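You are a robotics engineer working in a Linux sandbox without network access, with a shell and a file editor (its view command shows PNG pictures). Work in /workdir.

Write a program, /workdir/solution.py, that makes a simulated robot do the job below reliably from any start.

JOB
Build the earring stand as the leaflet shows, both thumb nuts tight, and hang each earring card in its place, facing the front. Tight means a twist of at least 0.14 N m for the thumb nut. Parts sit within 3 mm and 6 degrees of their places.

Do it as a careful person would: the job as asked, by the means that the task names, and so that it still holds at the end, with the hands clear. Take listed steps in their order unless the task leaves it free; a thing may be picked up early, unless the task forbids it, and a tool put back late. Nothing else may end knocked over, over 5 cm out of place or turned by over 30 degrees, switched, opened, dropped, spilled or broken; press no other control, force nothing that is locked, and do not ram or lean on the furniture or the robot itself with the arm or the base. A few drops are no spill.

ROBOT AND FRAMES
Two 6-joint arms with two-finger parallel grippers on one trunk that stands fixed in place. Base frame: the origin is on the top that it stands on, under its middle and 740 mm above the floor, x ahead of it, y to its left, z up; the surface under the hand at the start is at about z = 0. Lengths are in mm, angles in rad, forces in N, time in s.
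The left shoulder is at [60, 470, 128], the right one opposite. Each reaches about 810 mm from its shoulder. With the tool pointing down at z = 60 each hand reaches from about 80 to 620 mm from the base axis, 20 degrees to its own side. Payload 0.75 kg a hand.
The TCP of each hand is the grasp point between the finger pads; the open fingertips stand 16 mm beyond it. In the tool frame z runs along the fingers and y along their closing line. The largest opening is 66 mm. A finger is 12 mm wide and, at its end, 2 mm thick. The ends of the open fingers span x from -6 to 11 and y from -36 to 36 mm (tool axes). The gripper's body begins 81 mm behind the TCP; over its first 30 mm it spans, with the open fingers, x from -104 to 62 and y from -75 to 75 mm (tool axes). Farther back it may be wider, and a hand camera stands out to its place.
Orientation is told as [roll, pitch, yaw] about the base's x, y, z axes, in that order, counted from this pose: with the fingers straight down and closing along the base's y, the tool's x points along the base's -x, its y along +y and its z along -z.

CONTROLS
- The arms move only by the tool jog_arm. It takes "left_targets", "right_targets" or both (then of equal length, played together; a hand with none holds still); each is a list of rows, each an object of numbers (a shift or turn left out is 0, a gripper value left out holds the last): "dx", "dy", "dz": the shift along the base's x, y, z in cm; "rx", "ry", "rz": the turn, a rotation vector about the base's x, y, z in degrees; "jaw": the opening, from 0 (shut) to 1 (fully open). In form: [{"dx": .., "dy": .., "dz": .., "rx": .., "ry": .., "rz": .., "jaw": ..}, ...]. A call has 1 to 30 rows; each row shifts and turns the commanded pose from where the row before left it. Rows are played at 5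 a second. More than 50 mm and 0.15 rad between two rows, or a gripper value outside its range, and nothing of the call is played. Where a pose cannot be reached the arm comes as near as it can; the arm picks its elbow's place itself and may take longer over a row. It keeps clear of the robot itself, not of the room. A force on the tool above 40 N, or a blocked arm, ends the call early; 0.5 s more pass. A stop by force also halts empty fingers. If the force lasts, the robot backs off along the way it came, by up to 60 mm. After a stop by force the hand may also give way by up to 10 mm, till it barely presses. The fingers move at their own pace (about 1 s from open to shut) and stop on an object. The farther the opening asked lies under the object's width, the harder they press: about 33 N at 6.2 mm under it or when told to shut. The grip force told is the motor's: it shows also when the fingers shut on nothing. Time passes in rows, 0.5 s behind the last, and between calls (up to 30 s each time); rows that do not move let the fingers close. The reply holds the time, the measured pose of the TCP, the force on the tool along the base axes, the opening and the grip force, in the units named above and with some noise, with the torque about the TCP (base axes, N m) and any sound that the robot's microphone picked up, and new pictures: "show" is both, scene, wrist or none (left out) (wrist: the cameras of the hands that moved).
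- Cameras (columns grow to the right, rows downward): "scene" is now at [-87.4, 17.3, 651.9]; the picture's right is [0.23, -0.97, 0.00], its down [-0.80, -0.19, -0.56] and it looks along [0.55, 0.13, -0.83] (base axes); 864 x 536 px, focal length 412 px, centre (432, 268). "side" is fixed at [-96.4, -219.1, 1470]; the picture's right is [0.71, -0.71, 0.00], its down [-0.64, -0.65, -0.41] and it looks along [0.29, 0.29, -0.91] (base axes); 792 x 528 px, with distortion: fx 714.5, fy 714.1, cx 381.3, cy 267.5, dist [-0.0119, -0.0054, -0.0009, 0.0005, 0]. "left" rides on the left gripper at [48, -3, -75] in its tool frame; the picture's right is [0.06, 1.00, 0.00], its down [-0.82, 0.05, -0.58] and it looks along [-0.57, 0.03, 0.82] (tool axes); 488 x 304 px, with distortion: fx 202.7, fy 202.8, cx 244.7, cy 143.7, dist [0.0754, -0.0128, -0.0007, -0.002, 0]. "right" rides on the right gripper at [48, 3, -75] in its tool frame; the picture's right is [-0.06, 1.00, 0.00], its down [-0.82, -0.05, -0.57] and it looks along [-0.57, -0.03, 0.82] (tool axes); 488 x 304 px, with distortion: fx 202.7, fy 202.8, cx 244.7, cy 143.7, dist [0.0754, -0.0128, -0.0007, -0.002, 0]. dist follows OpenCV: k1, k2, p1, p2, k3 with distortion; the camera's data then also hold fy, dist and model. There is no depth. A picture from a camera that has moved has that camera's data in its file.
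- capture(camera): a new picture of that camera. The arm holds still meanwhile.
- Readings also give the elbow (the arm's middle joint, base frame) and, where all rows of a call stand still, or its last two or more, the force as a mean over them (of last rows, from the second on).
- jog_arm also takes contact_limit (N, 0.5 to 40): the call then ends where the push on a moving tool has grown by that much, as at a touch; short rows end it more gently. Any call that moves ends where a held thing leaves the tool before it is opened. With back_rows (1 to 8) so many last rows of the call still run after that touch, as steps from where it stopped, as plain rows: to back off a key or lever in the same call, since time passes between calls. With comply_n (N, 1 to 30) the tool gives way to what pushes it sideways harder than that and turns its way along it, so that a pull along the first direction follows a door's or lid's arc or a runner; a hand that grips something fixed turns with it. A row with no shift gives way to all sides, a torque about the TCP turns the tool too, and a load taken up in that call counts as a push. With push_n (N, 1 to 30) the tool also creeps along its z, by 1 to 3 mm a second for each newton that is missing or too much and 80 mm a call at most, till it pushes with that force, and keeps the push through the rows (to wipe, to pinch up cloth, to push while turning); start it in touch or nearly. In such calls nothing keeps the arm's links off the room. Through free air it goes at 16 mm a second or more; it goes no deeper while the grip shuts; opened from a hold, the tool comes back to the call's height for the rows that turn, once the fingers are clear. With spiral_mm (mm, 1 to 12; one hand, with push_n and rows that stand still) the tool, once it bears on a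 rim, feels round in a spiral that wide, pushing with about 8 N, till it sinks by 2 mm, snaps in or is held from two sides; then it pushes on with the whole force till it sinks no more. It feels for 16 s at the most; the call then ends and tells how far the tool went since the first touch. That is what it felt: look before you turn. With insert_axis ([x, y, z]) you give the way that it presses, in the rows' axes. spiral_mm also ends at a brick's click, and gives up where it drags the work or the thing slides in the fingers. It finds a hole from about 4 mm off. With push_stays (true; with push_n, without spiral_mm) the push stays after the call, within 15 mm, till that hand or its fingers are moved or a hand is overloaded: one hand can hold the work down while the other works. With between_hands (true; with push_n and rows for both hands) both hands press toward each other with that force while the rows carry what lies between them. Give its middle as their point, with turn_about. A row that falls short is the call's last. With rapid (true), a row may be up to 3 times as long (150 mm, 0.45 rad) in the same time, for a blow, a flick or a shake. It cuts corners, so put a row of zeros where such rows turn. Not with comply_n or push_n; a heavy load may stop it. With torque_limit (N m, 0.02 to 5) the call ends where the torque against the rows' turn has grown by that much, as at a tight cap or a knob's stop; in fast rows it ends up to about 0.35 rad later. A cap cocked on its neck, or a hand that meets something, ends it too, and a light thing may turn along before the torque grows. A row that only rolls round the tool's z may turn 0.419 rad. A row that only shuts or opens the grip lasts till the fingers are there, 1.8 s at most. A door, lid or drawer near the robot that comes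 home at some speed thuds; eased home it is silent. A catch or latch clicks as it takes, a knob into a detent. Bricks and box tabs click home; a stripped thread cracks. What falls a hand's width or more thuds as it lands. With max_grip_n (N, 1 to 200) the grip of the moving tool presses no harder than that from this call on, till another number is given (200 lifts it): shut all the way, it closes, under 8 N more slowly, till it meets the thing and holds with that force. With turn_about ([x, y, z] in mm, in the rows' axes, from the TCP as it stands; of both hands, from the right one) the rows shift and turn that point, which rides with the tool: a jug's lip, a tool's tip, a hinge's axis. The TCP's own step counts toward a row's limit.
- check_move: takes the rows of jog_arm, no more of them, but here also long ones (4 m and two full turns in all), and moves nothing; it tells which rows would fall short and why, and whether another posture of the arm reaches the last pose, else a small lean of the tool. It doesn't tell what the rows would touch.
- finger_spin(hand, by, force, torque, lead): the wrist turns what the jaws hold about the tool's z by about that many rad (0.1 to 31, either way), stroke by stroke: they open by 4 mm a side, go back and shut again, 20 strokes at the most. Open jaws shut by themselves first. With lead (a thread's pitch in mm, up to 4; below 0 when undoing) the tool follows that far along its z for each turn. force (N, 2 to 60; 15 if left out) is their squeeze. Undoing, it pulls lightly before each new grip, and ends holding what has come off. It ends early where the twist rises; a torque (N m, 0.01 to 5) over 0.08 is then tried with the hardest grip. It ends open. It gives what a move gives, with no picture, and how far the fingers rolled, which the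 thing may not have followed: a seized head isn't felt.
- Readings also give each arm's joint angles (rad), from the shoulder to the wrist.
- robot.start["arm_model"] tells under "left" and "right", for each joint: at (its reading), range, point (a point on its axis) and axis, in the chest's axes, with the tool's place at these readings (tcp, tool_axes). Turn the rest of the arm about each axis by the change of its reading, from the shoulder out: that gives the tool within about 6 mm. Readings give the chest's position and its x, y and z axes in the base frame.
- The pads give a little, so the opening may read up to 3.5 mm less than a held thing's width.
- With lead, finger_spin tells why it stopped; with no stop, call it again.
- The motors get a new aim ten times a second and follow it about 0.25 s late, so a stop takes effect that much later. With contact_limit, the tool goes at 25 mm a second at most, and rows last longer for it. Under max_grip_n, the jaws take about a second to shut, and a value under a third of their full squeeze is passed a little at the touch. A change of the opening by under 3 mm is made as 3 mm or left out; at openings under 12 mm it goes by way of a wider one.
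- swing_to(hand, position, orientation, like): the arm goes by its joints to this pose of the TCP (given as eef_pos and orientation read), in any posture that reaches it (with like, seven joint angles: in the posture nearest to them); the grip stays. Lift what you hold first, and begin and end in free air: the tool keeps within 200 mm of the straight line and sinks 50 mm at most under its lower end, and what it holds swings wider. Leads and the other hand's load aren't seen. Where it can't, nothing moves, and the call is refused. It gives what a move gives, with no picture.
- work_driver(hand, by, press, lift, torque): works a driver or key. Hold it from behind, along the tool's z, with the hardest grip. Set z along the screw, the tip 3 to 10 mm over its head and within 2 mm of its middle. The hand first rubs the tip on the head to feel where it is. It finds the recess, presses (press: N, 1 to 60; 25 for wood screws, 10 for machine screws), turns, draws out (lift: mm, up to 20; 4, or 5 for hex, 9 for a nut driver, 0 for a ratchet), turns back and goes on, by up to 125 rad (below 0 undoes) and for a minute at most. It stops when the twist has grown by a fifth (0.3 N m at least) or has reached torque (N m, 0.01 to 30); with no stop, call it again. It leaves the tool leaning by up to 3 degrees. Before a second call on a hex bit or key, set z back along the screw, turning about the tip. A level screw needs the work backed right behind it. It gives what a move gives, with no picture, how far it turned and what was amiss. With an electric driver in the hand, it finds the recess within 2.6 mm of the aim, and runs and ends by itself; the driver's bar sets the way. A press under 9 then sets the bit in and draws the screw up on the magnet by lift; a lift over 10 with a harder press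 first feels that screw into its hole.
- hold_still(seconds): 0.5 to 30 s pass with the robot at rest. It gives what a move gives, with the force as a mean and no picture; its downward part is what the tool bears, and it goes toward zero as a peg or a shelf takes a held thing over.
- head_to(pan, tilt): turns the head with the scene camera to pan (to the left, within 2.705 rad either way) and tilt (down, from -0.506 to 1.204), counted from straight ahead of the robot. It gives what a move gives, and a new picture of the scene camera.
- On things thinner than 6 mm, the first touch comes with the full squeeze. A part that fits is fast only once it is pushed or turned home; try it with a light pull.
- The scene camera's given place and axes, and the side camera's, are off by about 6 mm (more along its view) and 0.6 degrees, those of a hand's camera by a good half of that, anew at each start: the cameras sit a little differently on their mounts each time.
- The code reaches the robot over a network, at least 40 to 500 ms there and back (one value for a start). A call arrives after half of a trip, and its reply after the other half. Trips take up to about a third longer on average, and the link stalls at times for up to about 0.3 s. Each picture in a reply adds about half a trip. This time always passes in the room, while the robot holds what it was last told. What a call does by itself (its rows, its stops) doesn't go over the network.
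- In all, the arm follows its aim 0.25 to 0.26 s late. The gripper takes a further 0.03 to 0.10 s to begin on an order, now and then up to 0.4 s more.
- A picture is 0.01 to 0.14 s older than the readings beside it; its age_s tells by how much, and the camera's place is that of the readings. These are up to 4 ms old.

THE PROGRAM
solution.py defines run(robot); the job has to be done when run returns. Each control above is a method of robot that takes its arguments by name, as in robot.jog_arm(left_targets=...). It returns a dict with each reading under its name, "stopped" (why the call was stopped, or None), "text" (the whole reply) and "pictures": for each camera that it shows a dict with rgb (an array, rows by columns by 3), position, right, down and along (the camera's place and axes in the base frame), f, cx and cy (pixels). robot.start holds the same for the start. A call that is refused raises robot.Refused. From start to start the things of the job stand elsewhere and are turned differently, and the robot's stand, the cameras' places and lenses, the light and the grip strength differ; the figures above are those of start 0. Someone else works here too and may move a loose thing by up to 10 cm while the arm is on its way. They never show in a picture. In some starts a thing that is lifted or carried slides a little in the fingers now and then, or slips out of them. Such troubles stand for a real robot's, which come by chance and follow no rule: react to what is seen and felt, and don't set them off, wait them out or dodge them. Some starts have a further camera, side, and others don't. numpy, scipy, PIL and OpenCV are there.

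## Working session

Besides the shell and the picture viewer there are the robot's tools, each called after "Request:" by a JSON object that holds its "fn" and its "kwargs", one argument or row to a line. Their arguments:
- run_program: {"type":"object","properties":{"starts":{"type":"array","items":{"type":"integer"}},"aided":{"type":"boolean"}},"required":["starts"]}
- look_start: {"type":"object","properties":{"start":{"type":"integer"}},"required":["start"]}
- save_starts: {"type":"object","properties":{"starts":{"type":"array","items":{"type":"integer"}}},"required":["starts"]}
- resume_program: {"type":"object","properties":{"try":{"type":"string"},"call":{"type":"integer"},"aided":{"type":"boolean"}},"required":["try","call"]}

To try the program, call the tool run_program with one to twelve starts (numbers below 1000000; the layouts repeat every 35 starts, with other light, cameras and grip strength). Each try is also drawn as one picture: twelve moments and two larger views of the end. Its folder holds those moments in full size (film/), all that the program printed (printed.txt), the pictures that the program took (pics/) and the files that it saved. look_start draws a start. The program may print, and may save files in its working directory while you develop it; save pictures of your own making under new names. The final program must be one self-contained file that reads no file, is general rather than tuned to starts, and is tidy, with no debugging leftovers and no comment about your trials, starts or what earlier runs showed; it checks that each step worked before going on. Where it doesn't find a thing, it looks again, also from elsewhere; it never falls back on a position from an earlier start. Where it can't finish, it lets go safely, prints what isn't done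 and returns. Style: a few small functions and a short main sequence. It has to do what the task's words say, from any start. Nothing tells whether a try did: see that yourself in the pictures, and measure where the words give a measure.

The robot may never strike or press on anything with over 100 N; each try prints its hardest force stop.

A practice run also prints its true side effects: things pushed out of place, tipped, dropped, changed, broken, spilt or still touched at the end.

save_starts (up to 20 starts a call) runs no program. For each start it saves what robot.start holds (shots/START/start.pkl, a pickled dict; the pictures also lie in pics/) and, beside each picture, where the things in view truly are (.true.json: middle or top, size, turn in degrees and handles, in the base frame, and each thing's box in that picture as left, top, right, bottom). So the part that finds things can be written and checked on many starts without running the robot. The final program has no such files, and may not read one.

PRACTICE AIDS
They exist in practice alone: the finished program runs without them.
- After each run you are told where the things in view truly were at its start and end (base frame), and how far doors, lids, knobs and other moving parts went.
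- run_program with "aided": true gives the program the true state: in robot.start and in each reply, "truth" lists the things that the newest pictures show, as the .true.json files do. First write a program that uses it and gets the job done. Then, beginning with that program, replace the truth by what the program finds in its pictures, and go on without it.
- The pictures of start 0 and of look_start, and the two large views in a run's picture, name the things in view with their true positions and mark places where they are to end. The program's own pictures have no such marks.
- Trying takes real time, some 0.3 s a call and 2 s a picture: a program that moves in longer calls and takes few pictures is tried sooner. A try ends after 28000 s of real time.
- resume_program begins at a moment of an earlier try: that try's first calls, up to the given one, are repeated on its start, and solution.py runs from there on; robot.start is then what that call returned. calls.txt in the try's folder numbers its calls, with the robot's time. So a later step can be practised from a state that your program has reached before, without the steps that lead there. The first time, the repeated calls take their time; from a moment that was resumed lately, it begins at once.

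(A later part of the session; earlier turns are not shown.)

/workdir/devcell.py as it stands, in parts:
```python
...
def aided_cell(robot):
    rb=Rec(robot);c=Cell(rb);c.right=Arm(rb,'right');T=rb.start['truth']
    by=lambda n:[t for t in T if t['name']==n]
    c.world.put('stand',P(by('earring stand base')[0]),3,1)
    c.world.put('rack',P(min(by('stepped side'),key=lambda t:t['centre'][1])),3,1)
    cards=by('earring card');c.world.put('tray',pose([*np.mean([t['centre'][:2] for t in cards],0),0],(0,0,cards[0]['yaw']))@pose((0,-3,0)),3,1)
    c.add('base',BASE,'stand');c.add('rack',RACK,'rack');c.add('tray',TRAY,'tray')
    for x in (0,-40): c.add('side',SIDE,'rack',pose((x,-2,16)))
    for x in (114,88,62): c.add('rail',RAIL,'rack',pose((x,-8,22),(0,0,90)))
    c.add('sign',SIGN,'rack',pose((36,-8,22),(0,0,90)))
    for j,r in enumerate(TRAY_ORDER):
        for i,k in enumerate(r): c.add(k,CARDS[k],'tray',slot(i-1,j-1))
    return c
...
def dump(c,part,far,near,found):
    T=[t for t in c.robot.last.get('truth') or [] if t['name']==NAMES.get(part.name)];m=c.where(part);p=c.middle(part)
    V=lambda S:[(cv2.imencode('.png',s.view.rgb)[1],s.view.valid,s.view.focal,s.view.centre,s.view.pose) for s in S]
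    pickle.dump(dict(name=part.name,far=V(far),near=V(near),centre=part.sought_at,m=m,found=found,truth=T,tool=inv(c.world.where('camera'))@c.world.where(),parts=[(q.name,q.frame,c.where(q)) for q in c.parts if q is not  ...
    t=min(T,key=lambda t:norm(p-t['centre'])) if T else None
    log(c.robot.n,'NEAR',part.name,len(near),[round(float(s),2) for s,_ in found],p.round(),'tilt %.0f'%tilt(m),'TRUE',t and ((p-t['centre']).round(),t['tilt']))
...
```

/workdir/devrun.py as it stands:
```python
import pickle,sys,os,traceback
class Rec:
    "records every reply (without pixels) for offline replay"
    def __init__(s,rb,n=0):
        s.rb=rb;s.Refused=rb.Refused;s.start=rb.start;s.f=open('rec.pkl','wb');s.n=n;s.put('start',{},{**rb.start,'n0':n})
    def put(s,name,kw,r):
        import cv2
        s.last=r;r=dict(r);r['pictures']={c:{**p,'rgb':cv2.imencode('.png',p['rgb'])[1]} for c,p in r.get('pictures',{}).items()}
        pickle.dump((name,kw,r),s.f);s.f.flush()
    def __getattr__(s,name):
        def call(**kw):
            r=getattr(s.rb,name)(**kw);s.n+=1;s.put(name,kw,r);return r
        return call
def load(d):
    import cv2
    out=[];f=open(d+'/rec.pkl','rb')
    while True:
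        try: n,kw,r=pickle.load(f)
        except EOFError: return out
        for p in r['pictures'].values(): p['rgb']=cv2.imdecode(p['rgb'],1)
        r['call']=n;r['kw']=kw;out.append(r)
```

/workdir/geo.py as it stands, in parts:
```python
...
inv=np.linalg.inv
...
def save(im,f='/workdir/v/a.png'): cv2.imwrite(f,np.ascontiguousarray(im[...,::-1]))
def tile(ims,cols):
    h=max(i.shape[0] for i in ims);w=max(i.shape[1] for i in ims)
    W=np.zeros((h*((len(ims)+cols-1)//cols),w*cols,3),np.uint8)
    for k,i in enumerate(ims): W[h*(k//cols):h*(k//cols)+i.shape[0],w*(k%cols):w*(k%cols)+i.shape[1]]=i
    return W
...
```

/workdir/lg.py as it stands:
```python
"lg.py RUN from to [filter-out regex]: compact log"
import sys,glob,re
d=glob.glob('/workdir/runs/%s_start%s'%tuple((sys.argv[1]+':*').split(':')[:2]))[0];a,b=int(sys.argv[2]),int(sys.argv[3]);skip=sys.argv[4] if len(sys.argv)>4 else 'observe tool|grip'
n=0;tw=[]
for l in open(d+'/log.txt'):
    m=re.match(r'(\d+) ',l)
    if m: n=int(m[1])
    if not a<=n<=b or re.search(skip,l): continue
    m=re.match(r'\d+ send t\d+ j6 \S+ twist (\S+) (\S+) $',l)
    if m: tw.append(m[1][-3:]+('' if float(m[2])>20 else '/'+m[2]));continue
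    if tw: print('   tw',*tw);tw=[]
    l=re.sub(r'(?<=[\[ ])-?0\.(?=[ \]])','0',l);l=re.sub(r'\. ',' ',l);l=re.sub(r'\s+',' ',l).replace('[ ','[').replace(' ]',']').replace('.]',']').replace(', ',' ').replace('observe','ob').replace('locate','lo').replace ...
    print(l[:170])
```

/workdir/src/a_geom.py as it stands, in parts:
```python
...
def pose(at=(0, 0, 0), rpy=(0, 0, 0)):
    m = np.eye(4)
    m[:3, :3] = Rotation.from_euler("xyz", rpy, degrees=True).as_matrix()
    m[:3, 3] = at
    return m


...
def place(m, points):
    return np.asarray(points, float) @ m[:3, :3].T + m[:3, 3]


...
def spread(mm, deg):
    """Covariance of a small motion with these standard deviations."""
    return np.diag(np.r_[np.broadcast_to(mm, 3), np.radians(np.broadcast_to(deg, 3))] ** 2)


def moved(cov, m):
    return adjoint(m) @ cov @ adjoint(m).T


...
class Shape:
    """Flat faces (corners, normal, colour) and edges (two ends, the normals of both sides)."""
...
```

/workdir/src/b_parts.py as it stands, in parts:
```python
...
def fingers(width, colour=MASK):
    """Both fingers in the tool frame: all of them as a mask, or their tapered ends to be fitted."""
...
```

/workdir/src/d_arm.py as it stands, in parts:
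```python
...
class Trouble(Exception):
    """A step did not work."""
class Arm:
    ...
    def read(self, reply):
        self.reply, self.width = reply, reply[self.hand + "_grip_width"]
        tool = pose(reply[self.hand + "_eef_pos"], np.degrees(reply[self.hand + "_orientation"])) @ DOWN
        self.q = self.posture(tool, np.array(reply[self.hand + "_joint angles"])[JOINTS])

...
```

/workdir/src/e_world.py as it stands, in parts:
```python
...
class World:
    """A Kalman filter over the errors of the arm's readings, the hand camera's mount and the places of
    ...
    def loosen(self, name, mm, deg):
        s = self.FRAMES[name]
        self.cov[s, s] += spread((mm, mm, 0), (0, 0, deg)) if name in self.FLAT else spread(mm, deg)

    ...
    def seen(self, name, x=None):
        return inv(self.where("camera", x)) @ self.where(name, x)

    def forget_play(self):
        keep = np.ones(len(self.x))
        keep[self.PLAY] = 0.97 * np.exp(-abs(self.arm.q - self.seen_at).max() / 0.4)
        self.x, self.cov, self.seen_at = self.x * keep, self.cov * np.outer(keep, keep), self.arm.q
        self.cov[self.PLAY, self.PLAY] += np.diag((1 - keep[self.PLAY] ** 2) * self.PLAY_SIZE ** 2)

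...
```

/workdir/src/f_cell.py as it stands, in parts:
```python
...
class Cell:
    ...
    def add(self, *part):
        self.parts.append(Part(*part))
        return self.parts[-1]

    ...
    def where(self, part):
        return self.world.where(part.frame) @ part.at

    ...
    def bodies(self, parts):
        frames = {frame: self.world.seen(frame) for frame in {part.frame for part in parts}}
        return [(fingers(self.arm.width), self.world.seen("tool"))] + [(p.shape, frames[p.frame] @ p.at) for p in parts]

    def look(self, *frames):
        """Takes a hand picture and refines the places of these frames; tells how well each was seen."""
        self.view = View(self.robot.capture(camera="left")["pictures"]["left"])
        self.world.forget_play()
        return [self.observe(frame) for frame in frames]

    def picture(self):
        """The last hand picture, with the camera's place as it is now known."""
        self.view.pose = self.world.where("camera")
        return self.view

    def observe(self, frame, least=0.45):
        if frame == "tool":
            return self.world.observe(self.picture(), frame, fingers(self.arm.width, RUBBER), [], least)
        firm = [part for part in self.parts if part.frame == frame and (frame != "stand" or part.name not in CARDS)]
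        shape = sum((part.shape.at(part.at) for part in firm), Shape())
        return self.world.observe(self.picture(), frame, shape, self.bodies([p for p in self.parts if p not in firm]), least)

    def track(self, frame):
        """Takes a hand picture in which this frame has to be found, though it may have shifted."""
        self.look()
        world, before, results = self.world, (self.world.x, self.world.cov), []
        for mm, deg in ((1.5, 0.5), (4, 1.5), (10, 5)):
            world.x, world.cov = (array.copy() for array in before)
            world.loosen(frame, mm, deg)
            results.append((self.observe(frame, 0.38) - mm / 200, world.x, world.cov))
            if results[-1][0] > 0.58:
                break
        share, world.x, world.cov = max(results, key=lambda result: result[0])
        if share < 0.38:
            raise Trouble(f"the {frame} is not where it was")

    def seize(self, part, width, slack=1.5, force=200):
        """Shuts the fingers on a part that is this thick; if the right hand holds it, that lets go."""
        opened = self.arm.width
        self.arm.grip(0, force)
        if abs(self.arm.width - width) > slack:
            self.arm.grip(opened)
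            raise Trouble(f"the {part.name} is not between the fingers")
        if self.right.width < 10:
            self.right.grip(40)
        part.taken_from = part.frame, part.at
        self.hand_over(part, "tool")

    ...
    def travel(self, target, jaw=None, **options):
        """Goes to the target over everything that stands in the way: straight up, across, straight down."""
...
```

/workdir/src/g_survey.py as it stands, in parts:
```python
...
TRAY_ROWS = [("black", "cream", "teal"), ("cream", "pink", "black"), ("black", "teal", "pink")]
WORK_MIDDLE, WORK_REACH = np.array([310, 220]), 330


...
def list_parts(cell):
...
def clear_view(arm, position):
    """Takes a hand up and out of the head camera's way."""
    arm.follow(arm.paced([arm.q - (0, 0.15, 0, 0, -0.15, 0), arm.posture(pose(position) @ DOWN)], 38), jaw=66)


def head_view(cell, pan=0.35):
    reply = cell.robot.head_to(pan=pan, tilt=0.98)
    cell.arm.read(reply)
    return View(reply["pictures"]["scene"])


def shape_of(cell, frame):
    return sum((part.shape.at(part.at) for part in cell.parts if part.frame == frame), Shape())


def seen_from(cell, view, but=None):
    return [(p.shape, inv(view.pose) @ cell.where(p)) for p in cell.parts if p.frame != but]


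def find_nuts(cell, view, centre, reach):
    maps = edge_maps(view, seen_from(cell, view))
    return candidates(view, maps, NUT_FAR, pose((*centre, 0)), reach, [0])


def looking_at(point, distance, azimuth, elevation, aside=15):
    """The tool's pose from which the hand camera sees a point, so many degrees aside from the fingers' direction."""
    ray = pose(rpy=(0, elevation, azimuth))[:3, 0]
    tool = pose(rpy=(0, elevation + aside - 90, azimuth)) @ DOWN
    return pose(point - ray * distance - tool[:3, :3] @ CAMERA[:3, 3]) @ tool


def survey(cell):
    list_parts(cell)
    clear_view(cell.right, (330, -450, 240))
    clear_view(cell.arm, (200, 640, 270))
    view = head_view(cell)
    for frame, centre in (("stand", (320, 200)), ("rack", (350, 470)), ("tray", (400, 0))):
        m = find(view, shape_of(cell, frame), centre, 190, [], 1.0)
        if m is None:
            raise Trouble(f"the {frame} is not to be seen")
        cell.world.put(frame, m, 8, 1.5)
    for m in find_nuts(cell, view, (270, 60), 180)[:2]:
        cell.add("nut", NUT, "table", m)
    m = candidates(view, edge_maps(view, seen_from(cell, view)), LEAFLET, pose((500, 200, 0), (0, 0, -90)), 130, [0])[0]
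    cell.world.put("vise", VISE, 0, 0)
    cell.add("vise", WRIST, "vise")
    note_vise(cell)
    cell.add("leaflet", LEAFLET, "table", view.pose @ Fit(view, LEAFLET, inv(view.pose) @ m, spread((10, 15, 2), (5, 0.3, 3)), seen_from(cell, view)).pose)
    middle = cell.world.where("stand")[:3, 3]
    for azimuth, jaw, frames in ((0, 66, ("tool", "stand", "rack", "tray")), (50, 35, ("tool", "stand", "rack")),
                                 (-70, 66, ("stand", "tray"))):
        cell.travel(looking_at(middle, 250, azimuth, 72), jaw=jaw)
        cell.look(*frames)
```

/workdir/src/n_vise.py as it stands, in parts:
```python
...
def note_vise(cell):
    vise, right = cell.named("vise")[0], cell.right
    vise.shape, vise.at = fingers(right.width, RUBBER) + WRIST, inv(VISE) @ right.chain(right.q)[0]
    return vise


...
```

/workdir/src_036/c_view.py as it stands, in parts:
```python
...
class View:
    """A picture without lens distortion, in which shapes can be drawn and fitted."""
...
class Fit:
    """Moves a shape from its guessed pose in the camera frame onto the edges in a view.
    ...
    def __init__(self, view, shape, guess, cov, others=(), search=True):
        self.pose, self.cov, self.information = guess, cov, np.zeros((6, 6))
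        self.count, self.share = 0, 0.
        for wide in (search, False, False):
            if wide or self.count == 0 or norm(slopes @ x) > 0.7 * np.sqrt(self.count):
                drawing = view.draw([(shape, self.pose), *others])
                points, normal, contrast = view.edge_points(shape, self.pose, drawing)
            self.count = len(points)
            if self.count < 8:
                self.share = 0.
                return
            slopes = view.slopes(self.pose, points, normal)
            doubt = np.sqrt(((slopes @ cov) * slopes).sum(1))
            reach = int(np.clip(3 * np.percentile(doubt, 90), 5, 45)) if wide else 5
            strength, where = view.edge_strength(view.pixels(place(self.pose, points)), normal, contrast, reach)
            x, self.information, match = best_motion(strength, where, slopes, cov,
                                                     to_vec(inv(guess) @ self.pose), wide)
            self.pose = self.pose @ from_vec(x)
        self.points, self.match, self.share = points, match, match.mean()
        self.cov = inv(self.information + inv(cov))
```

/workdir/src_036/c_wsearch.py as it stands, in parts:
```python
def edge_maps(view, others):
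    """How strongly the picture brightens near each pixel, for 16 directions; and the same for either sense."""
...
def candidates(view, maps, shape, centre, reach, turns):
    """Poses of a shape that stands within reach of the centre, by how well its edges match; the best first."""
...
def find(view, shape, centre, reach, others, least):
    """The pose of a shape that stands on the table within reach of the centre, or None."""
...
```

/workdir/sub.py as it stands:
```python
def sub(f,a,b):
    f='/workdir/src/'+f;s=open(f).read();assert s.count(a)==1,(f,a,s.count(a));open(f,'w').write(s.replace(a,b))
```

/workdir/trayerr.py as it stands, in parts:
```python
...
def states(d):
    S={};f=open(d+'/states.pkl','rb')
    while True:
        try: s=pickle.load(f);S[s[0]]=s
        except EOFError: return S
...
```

View /workdir/v/a.png

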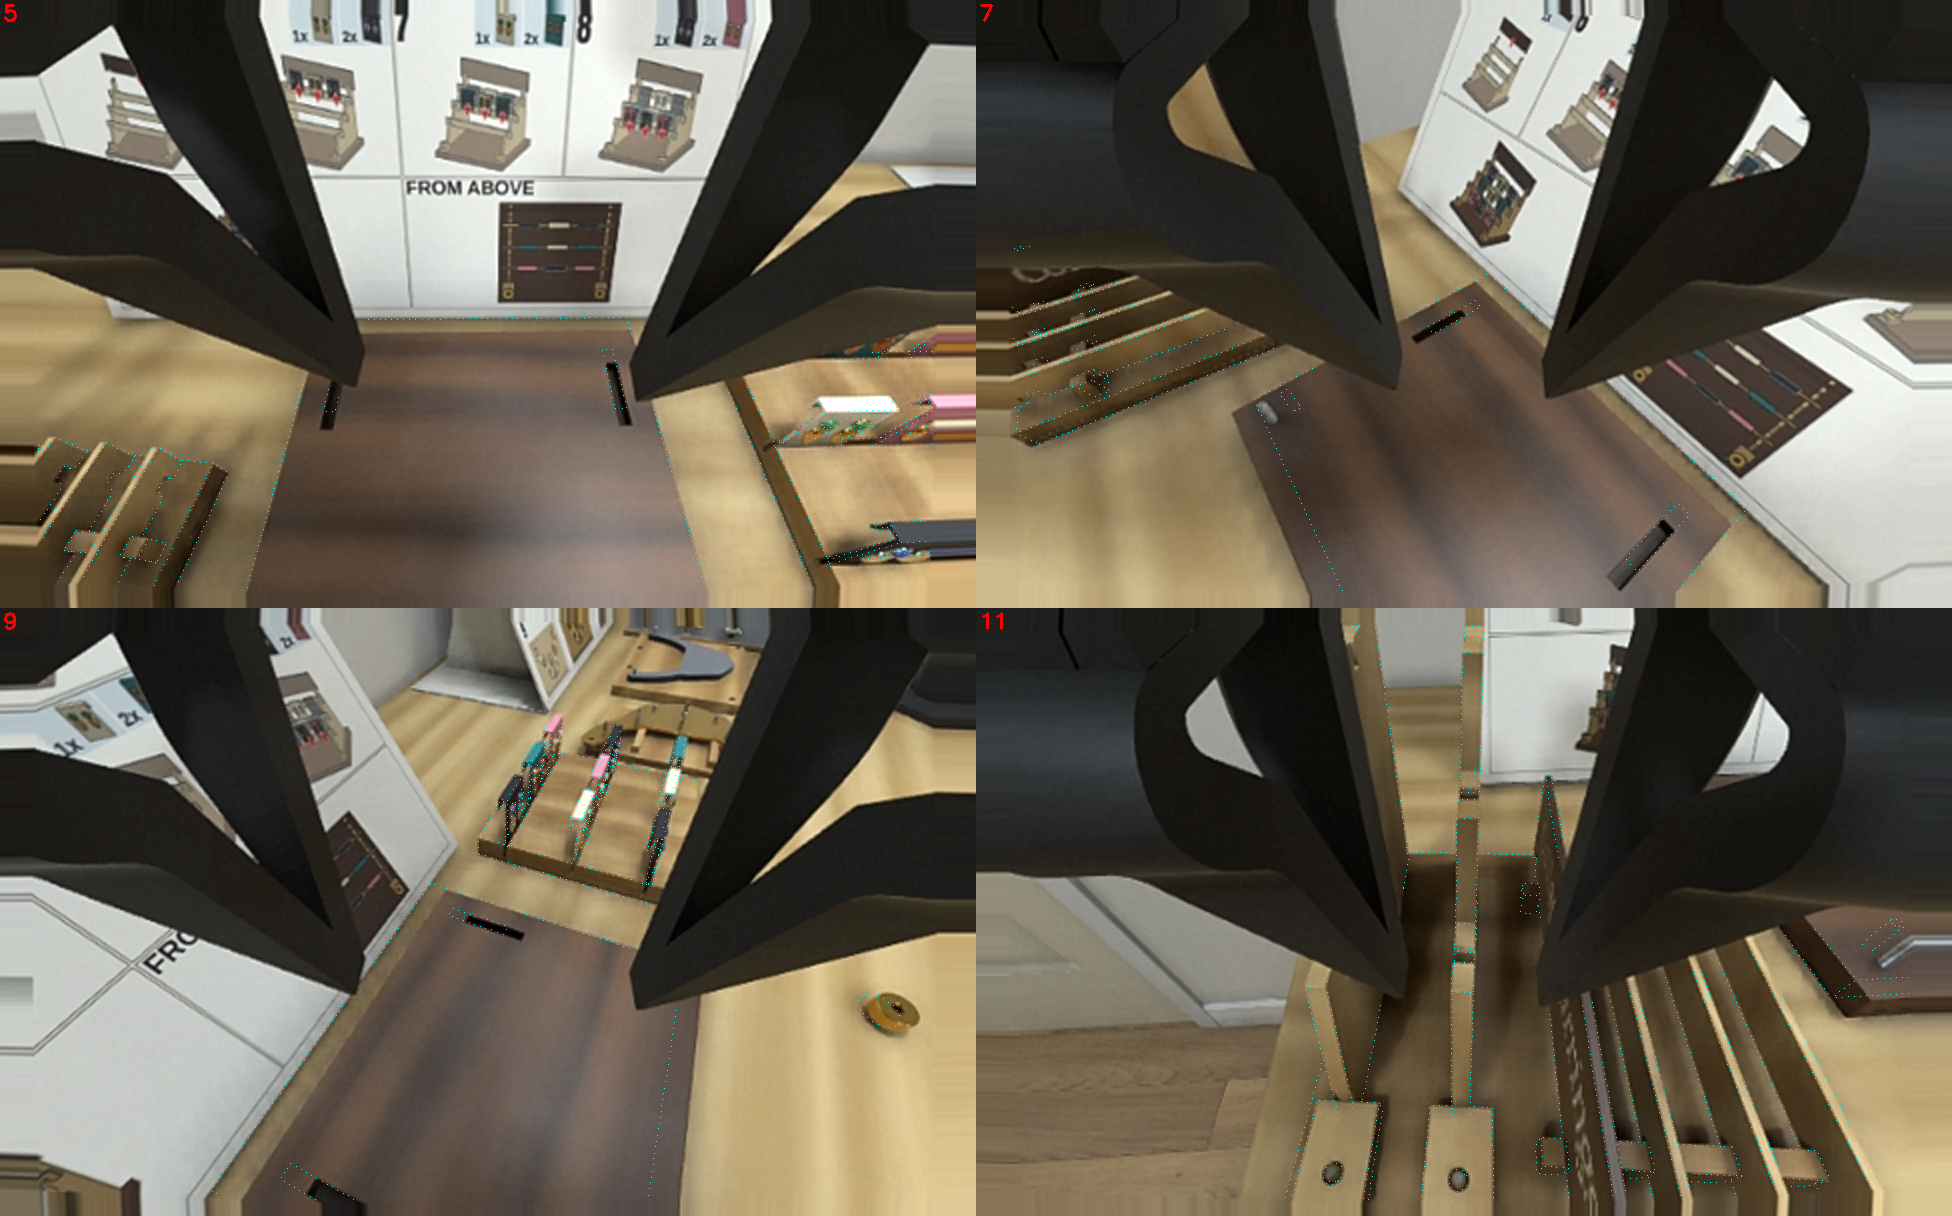

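```bash
cd /workdir && export OMP_NUM_THREADS=1 OPENBLAS_NUM_THREADS=1 && python3 lg.py 038:16 60 81 "observe|grip" | head -30; python3 - <<'X'
from dev import *
from devrun import load
ims=[]
for d,ns in (('runs/038_start16',(69,71,73,75)),('runs/038_start17',(68,84,86,88))):
    L=load(d)
    k=[n for n in range(len(L)) if L[n]['pictures'] and n>=ns[0]-3][:9:2]
    for n in k[:4]:
        p=L[n]['pictures'];c=list(p)[0];im=p[c]['rgb'];im=im[::-1,::-1] if c=='left' else im[60:364,130:618]
        im=cv2.resize(im,None,fx=1.5,fy=1.5);cv2.putText(im,str(n),(3,20),0,.7,(255,0,0),2);ims.append(im)
    print([ (t['centre'],t['tilt']) for t in L[k[2]]['truth'] if t['name']=='stepped side'])
save(tile(ims,2))
X
```

```text
60 lo side rack True 0.68/159 [-0.2 0 0.3 0.2 0.1 0] 
61 t204 r5 [326 516 77] err [-0.1 0.5 0.6] [-0.2 0 -0.1] F [-0.4 0.3 1.3] w 31.8 
63 t207 r4 [325 515 101] err [-1 -0.7 -0.3] [-0.3 0.3 -0.1] F [0.2 0.7 -2.7] w 4.9 
64 send t212 j6 60 twist 0.01 0.0 heard: thud thud 
64 Trouble: injected drop 
65 t214 r4 [330 362 186] err [0.2 0.3 -0.4] [0.1 -0.1 0.1] F [-1.0 0.3 -1.3] w 0.0 
67 t218 r7 [299 295 301] err [-0.8 0.7 -0.5] [-0.1 0.3 0.1] F [-1.9 1.3 -0.9] w 0.0 
68 t222 r15 [205 641 271] err [-0.3 0.4 -0.7] [0.1 0.1 -0.3] F [-0.9 -0.7 -1.4] w 0.0 
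70 t235 r15 [404 548 208] err [-0.7 1 -0.1] [0.2 -0.1 0.1] F [-0.4 1.4 0.1] w 66.1 
72 t240 r10 [304 552 209] err [-0.1 0.2 0.2] [0 -0.2 -0.3] F [1.8 1.2 0.6] w 66.1 
74 t246 r15 [250 465 211] err [0.4 1.4 1.7] [-0.1 -0.4 -0.1] F [1.3 1.2 2.0] w 66.1 
76 t251 r15 [295 372 207] err [0.7 -1 -0.8] [-0.1 0 0.3] F [-1.1 1.1 -1.0] w 66.1 
78 t256 r9 [398 369 208] err [0.8 0.1 0.6] [0 0.1 0] F [-1.1 0.0 0.2] w 66.1 
80 t260 r6 [445 420 207] err [0.3 -0.9 -0.3] [-0.2 0.1 0.1] F [-2.6 -0.4 -0.7] w 66.1 
81 FAR [0.15 0.65 0.07 0.05 0.12 0.68 0.16 0.68 0.19 0.38 0.51] 
[([627.0, 507.0, -732.0], 90), ([470.0, 221.0, 84.0], 0)]
[([395.0, 377.0, 36.0], 88), ([355.0, 144.0, 84.0], 0)]
```

View /workdir/v/a.png

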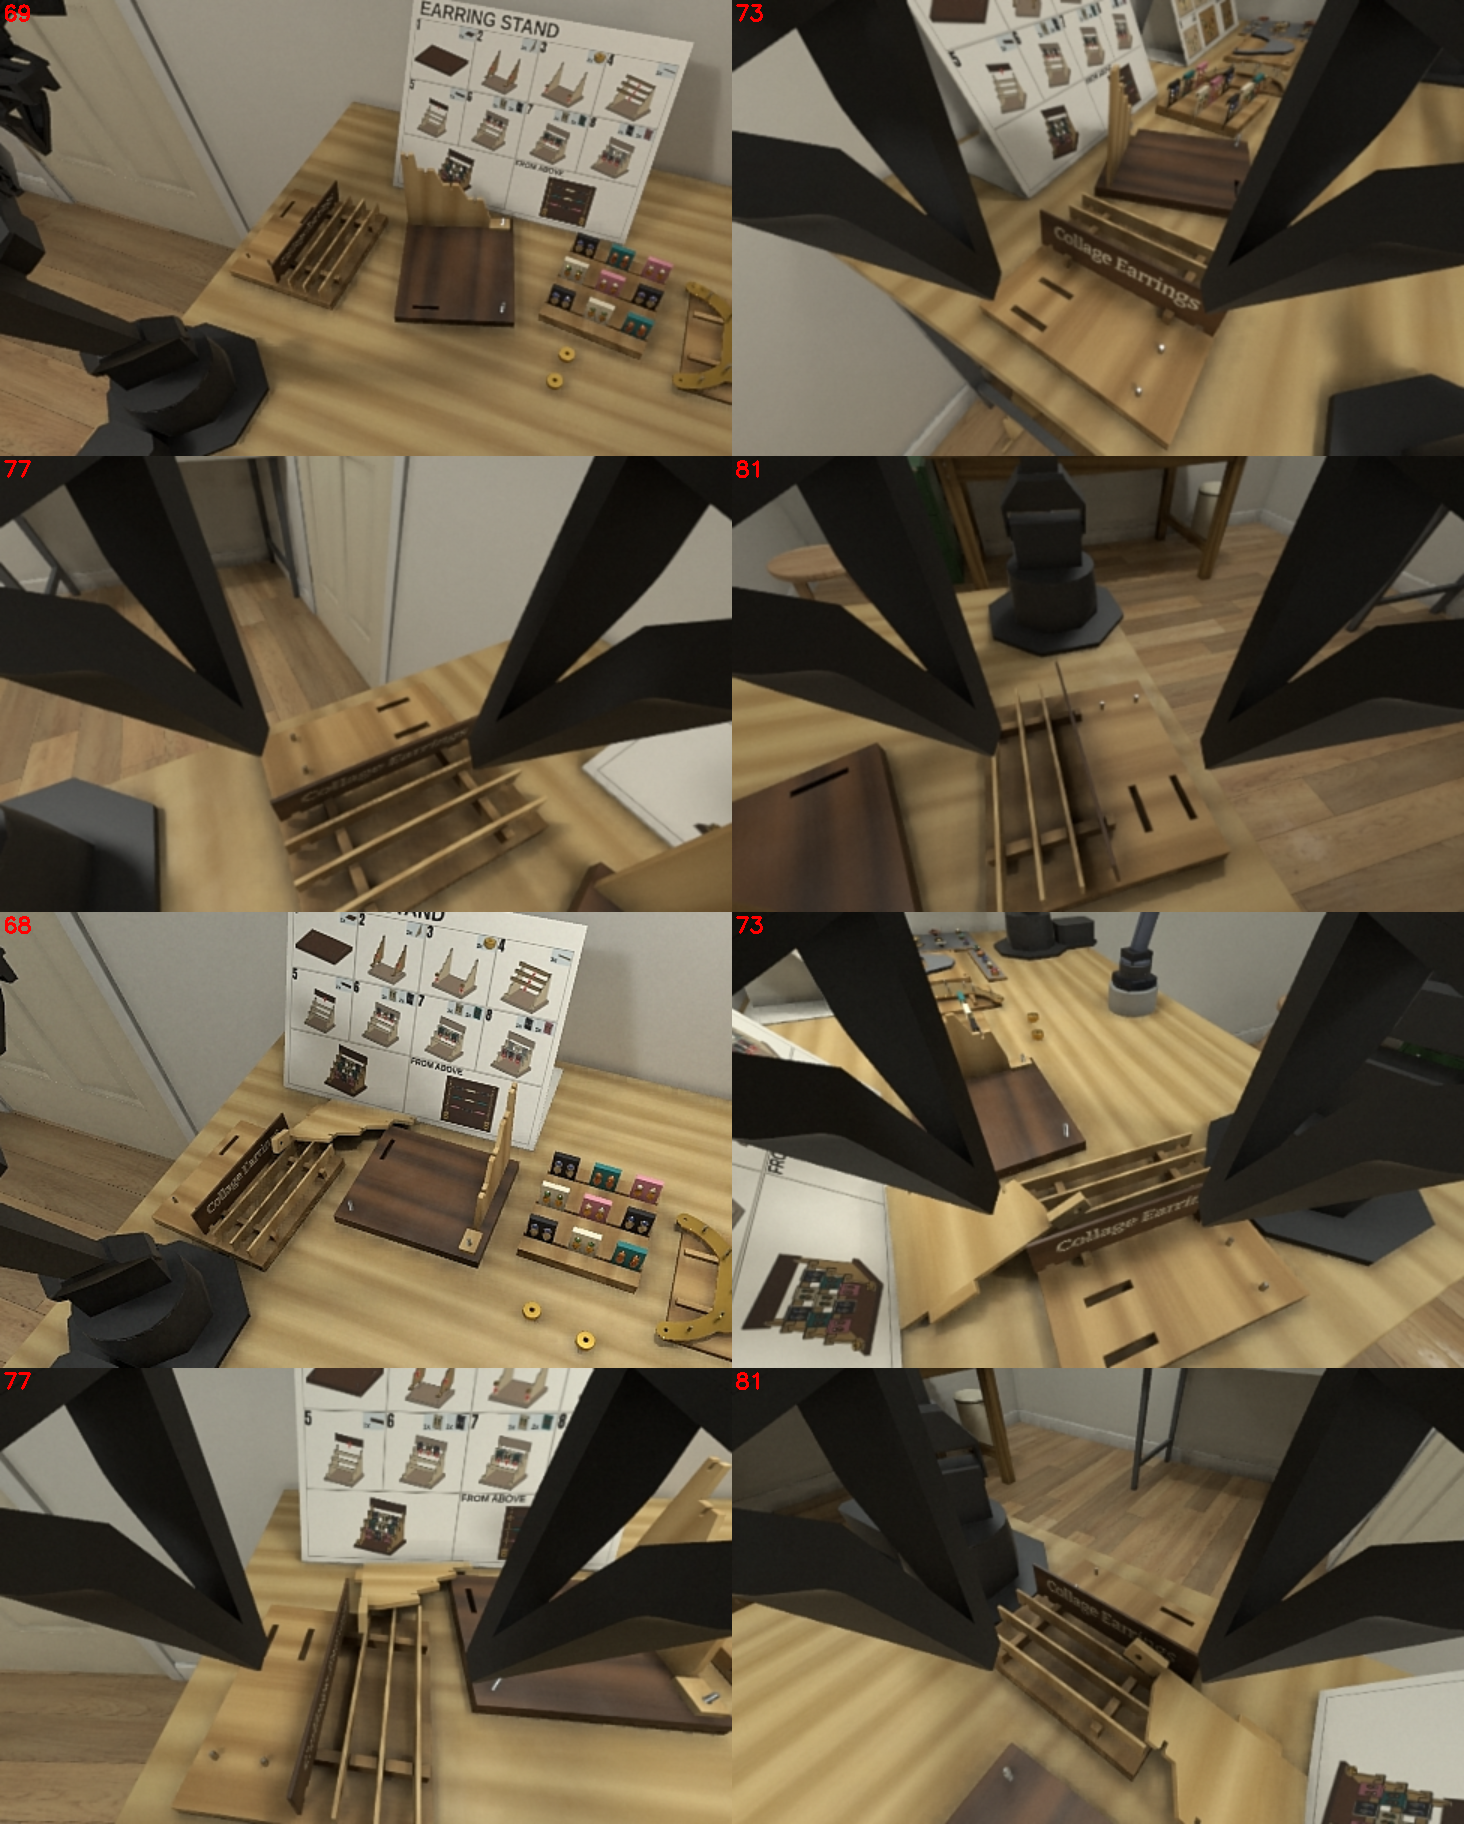

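```bash
cd /workdir && export OMP_NUM_THREADS=1 OPENBLAS_NUM_THREADS=1 && cat > t51.py <<'X'
"narrow against wide fits of the frames in recorded pictures"
from dev import *
from devrun import load
import time
SH={'base':BASE,'rack':RACK,'tray':TRAY,'side':SIDE,'rail':RAIL,'sign':SIGN,'nut':NUT,'leaflet':LEAFLET,**CARDS}
out=[]
for d in sys.argv[2:]:
    d='runs/'+d;L=load(d);n0=L[0].get('n0',0);S={};f=open(d+'/states.pkl','rb')
    while True:
        try: s=pickle.load(f);S[s[0]]=s
        except EOFError: break
    obs={}
    for l in open(d+'/log.txt'):
        w=l.split()
        if len(w)>2 and w[1]=='observe' and w[2]!='tool': obs.setdefault(int(w[0]),set()).add(w[2])
    for n in sorted(obs):
        if n not in S or 'left' not in L[n-n0]['pictures']: continue
        _,cam,tool_,w,parts=S[n];v=View(L[n-n0]['pictures']['left']);v.pose=cam;parts=[p for p in parts if p[0] in SH]
        for fr in obs[n]&{'stand','rack','tray'}:
            F=[m for k,_,m in parts if k=={'stand':'base'}.get(fr,fr)][0]
            firm=lambda k,f_:f_==fr and (fr!='stand' or k not in CARDS)
            sh=sum((SH[k].at(inv(F)@m) for k,f_,m in parts if firm(k,f_)),Shape())
            oth=[(fingers(w),inv(cam)@tool_)]+[(SH[k],inv(cam)@m) for k,f_,m in parts if not firm(k,f_)]
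            r=[];t=time.time()
            for mm,deg in ((1.5,.5),(4,1.5),(10,5)):
                cov=moved(spread(.7,.3),inv(F)@cam)+spread((mm,mm,0),(0,0,deg))
                fit=Fit(v,sh,inv(cam)@F,cov,oth)
                pts=fit.points if fit.count>=8 else np.zeros((1,3))
                r.append((fit.share,fit.count,norm(place(cam@fit.pose,pts)-place(F,pts),axis=1).max()))
            out.append((d,n,fr,r,time.time()-t))
pickle.dump(out,open(sys.argv[1],'wb'))
X
(python3 t51.py a51.pkl 035_start28 038_start18 035_start30 & python3 t51.py b51.pkl 035_start33 035_start9; wait); python3 - <<'X'
import pickle,numpy as np
O=pickle.load(open('/workdir/a51.pkl','rb'))+pickle.load(open('/workdir/b51.pkl','rb'))
print(len(O),np.mean([o[4] for o in O]),np.percentile([o[3][0][0] for o in O],[2,10,25,50,75]).round(2))
for d,n,fr,r,t in O:
    b=max(r[1:],key=lambda x:x[0])
    if b[0]>r[0][0]+0.03 and b[2]>2.5: print(d[5:],n,fr,' | '.join('%.2f/%d %.1f'%x for x in r))
X
```

```text
418 0.17635736967387952 [0.39 0.6  0.65 0.71 0.76]
038_start18 7 stand 0.62/112 0.5 | 0.90/113 13.2 | 0.90/113 13.3
038_start18 9 stand 0.65/100 1.2 | 0.93/96 14.4 | 0.92/96 14.6
038_start18 31 stand 0.72/79 0.9 | 0.75/75 2.1 | 0.77/73 4.3
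038_start18 39 stand 0.72/76 0.5 | 0.82/72 6.1 | 0.84/72 8.0
038_start18 98 stand 0.71/77 0.6 | 0.74/77 3.0 | 0.74/77 3.1
035_start30 420 tray 0.26/595 4.5 | 0.40/547 18.4 | 0.40/551 18.7
```

```bash
cd /workdir && export OMP_NUM_THREADS=1 OPENBLAS_NUM_THREADS=1 && cp -r src src_038 && cat sub.py && cat t41.py && cat mock.py | head -40 && cat dev.py | head -40 && cat devrun.py
```

```text
def sub(f,a,b):
    f='/workdir/src/'+f;s=open(f).read();assert s.count(a)==1,(f,a,s.count(a));open(f,'w').write(s.replace(a,b))
from mock import *
G=pickle.load(open('gt.pkl','rb'))
for D in sorted(drops('03[24]_*'),key=lambda D:D['name']):
    if D['id'] not in G or not D['far']: continue
    c=mock(D['far'][-1]['parts']);p=c.add(D['name'],SH[D['name']],'table',G[D['id']][1]);t=D['truth']
    if t['tilt']<12: print(D['id'],D['name'],'upright',t['centre'],'dist %.0f'%norm(np.array(t['centre'][:2])-D['start'][:2]));continue
    R=c.relief([p]);W=[(picking_mark(c,p,h,w,R),h,w) for h,w in holds(c,p,50)]
    if not W: print(D['id'],D['name'],'NO HOLDS');continue
    m,h,w=min(W,key=lambda w:w[0]);T=c.where(p)@h
    print(D['id'],D['name'],'tilt',t['tilt'],'z',t['centre'][2],'dist %.0f'%norm(np.array(t['centre'][:2])-D['start'][:2]),'mark %.0f'%m,w,'lean %.0f'%tilt(T@DOWN),'fing %.0f'%R.lift(place(T,fingers(w+12).points)),'palm %.0f'%R.lift(place(T,PALM.points)),'pass %.0f'%passing(p,h,w)[0])
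from dropview import *
from nutset import SH
class R0: start=pickle.load(open('/workdir/shots/0/start.pkl','rb'))
def mock(parts):
    c=Cell(R0);
    for k,f,m in parts:
        if k in SH: c.add(k,SH[k],'table',m)
    return c
import glob,pickle,sys,os,time
for _f in sorted(glob.glob('/workdir/src/[a-z]_*.py')): exec(compile(open(_f).read(),_f,'exec'))
from geo import save,tile,grid,lgd,tool,Cam,rectify
def overlay(v,bodies,s=2,crop=None,fits=(),rot=True,gain=1.3):
    im=cv2.resize(np.clip(v.rgb*gain,0,255).astype(np.uint8),None,fx=s,fy=s,interpolation=cv2.INTER_CUBIC)
    d=v.draw(bodies)
    cols=[(0,255,255),(255,0,255),(255,255,255),(255,255,0)]
    for k,(sh,m) in enumerate(bodies):
        if not sh.edges: continue
        if sh.faces and tuple(sh.faces[0][2])==MASK:
            mk=cv2.resize((d[1][d[0]]==k).astype(np.uint8),None,fx=s,fy=s,interpolation=0); im[(mk>0)&(cv2.erode(mk,np.ones((3,3)))==0)]=(255,128,0); continue
        p,n,c=v.edge_points(sh,m,d,step=2.5 if s<4 else 1.5)
        for u in v.pixels(place(m,p)):
            x,y=np.rint((u+.5)*s-.5).astype(int)
            if 0<=x<im.shape[1] and 0<=y<im.shape[0]: im[y,x]=cols[k%4]
    for f in fits:
        if f.share>0:
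            for u,q in zip(v.pixels(place(f.pose,f.points)),f.match):
                if q<.25: cv2.circle(im,tuple(np.rint((u+.5)*s-.5).astype(int).tolist()),1,(255,0,0),-1)
    if rot and v.size[0]==488: im=im[::-1,::-1]
    if crop: im=im[crop[1]*s:crop[3]*s,crop[0]*s:crop[2]*s]
    return im
def locate(shape,points):
    e=np.array(shape.edges);a=e[:,0];d=e[:,1]-a
    t=np.clip(((points[:,None]-a)*d).sum(2)/np.maximum((d*d).sum(1),1e-9),0,1)
    k=norm(points[:,None]-a-t[...,None]*d,axis=2).argmin(1)
    return k,t[np.arange(len(k)),k][:,None]
def bundle(build,par,sig,items,iters=(3,2,2,1.5,1,1,.8,.8),psig=(5,2)):
    """items: list of [view,pose,others]; par dict; sig dict of free params"""
    par=dict(par);p0=dict(par);names=list(sig);n=len(names);g0=[it[1].copy() for it in items]
    for width in iters:
        sh=build(**par);E=np.array(sh.edges)
        dE=[(np.array(build(**{**par,k:par[k]+.01}).edges)-E)/.01 for k in names]
        H=np.zeros((n+6*len(items),)*2);b=np.zeros(len(H));info=[]
        for j,(v,m,oth) in enumerate(items):
            P,N,C=v.edge_points(sh,m,v.draw([(sh,m),*oth]),step=3)
            k,t=locate(sh,P);S=v.slopes(m,P,N)
            J=np.c_[np.array([((d[k,0]*(1-t)+d[k,1]*t)*S[:,:3]).sum(1) for d in dE]).T.reshape(len(P),n),S]
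            st,wh=v.edge_strength(v.pixels(place(m,P)),N,C,8)
            fit=st*np.exp(-.5*(wh/width)**2);kk=fit.argmax(1);rr=np.arange(len(P));w=fit[rr,kk]/(fit[rr,kk]+.2)*4
import pickle,sys,os,traceback
class Rec:
    "records every reply (without pixels) for offline replay"
    def __init__(s,rb,n=0):
        s.rb=rb;s.Refused=rb.Refused;s.start=rb.start;s.f=open('rec.pkl','wb');s.n=n;s.put('start',{},{**rb.start,'n0':n})
    def put(s,name,kw,r):
        import cv2
        s.last=r;r=dict(r);r['pictures']={c:{**p,'rgb':cv2.imencode('.png',p['rgb'])[1]} for c,p in r.get('pictures',{}).items()}
        pickle.dump((name,kw,r),s.f);s.f.flush()
    def __getattr__(s,name):
        def call(**kw):
            r=getattr(s.rb,name)(**kw);s.n+=1;s.put(name,kw,r);return r
        return call
def load(d):
    import cv2
    out=[];f=open(d+'/rec.pkl','rb')
    while True:
        try: n,kw,r=pickle.load(f)
        except EOFError: return out
        for p in r['pictures'].values(): p['rgb']=cv2.imdecode(p['rgb'],1)
        r['call']=n;r['kw']=kw;out.append(r)
```

```bash
cd /workdir && export OMP_NUM_THREADS=1 OPENBLAS_NUM_THREADS=1 && python3 - <<'X'
from sub import sub
s=open('src/f_cell.py').read()
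a=s.index('    def look(self, *frames):');b=s.index('    def seize(')
s=s[:a]+'''    def look(self, *frames):
        """Takes a hand picture and refines the places of these frames."""
        self.view = View(self.robot.capture(camera="left")["pictures"]["left"])
        self.world.forget_play()
        for frame in frames:
            self.observe(frame)

    def picture(self):
        """The last hand picture, with the camera's place as it is now known."""
        self.view.pose = self.world.where("camera")
        return self.view

    def observe(self, frame, slack=0, least=0.45):
        """Refines a frame's place from the last picture, seeking also farther off; tells how well it was seen."""
        world, before, results = self.world, (self.world.x, self.world.cov), []
        if frame == "tool":
            return world.observe(self.picture(), frame, fingers(self.arm.width, RUBBER), [], least)
        firm = [part for part in self.parts if part.frame == frame and (frame != "stand" or part.name not in CARDS)]
        shape = sum((part.shape.at(part.at) for part in firm), Shape())
        others = self.bodies([part for part in self.parts if part not in firm])
        for mm, toll in ((slack, 0), (4, 0.03), (10, 0.06)):
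            world.x, world.cov = (array.copy() for array in before)
            world.loosen(frame, mm, mm * 0.4)
            results.append((world.observe(self.picture(), frame, shape, others, least + toll) - toll, world.x, world.cov))
        share, world.x, world.cov = max(results, key=lambda result: result[0])
        return share

    def track(self, frame):
        """Takes a hand picture in which this frame has to be found."""
        self.look()
        if self.observe(frame, 1.5, 0.38) < 0.38:
            raise Trouble(f"the {frame} is not where it was")

'''+s[b:]
open('src/f_cell.py','w').write(s)
sub('c_view.py','self.points, self.match, self.share = points, match, match.mean()','self.points, self.match, self.share = points, match, match.sum() / max(self.count, 16)')

s=open('src/g_survey.py').read()
a=s.index('def survey(cell):')
s=s[:a]+'''def spot(cell, frame, centre, reach):
    """Finds the stand, the rack or the tray with the head camera, turning the head if need be."""
    for pan in (0.35, 0.1, 0.6):
        view = head_view(cell, pan)
        m = find(view, shape_of(cell, frame), centre, reach, seen_from(cell, view, frame), 1.0)
        if m is not None:
            return m
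    raise Trouble(f"the {frame} is not to be seen")


def overlook(cell):
    """Looks over the stand from three sides, which also shows the errors of the arm's readings."""
    middle = cell.world.where("stand")[:3, 3]
    for azimuth, jaw in ((0, 66), (50, 35), (-70, 66)):
        holding = any(part.frame == "tool" for part in cell.parts)
        cell.travel(looking_at(middle, 250, azimuth, 72), jaw=None if holding else jaw)
        cell.look(*["tool"] * (not holding), *World.FLAT)


def survey(cell):
    list_parts(cell)
    clear_view(cell.right, (330, -450, 240))
    clear_view(cell.arm, ASIDE)
    for frame, centre in (("stand", (320, 200)), ("rack", (350, 470)), ("tray", (400, 0))):
        cell.world.put(frame, spot(cell, frame, centre, 190), 8, 1.5)
    view = head_view(cell, 0.35)
    others = seen_from(cell, view)
    maps = edge_maps(view, others)
    for m in candidates(view, maps, NUT_FAR, pose((270, 60, 0)), 180, [0])[:2]:
        cell.add("nut", NUT, "table", m)
    m = candidates(view, maps, LEAFLET, pose((500, 200, 0), (0, 0, -90)), 130, [0])[0]
    fit = Fit(view, LEAFLET, inv(view.pose) @ m, spread((10, 15, 2), (5, 0.3, 3)), others)
    cell.add("leaflet", LEAFLET, "table", view.pose @ fit.pose)
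    cell.world.put("vise", VISE, 0, 0)
    cell.add("vise", WRIST, "vise")
    note_vise(cell)
    overlook(cell)
'''
s=s.replace('''WORK_MIDDLE, WORK_REACH = np.array([310, 220]), 330
''','''ASIDE = (200, 640, 270)  # where the left hand hides nothing from the head camera
''').replace('def head_view(cell, pan=0.35):','def head_view(cell, pan):')
a=s.index('def find_nuts');b=s.index('def looking_at')
s=s[:a]+s[b:]
s=s.replace('''    return [(p.shape, inv(view.pose) @ cell.where(p)) for p in cell.parts if p.frame != but]''','''    return [(part.shape, inv(view.pose) @ cell.where(part)) for part in cell.parts
            if part.frame != but and part.frame in ("table", *cell.world.origins)]''')
open('src/g_survey.py','w').write(s)
X
grep -n "find_nuts\|WORK_\|head_view" src/*.py; grep -n "look(" src/*.py
```

```text
src/g_survey.py:30:def head_view(cell, pan):
src/g_survey.py:55:        view = head_view(cell, pan)
src/g_survey.py:77:    view = head_view(cell, 0.35)
src/p_main.py:61:    view = head_view(cell)
src/f_cell.py:74:    def look(self, *frames):
src/f_cell.py:103:        self.look()
src/g_survey.py:62:def overlook(cell):
src/g_survey.py:68:        cell.look(*["tool"] * (not holding), *World.FLAT)
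src/g_survey.py:88:    overlook(cell)
src/i_nuts.py:25:    cell.look("tool", "stand", "tray")
src/i_nuts.py:29:    cell.look("tool")
src/m_search.py:157:        cell.look(*World.FLAT)
src/n_vise.py:108:    cell.look()
src/n_vise.py:117:    cell.look()
src/p_main.py:69:            cell.look(frame)
```

```bash
cd /workdir && cat runs/03[5-8]_start*/log.txt | awk '$2=="locate"{split($6,a,"/"); k=$3" "$4; n[k]++; if(a[2]<16) s[k]++; if($5=="False") f[k]++} END{for(k in n) print k,n[k],"small",s[k]+0,"false",f[k]+0}' | sort
```

```text
black stand 82 small 0 false 9
black stray 2 small 0 false 0
black tool 45 small 0 false 0
black tray 30 small 2 false 5
cream stand 56 small 0 false 1
cream stray 2 small 0 false 0
cream table 4 small 4 false 4
cream tool 32 small 0 false 0
cream tray 20 small 0 false 0
nut stand 112 small 0 false 0
nut table 40 small 0 false 0
nut tool 19 small 6 false 0
pink stand 47 small 0 false 2
pink tool 29 small 0 false 12
pink tray 19 small 2 false 5
rail rack 33 small 0 false 0
rail stand 33 small 0 false 0
rail stray 3 small 0 false 0
rail tool 1 small 0 false 0
side rack 39 small 0 false 0
side stray 2 small 0 false 0
side tool 61 small 0 false 1
sign rack 10 small 0 false 0
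sign stand 9 small 0 false 0
teal stand 40 small 0 false 0
teal table 4 small 4 false 4
teal tool 32 small 0 false 0
teal tray 22 small 2 false 5
```

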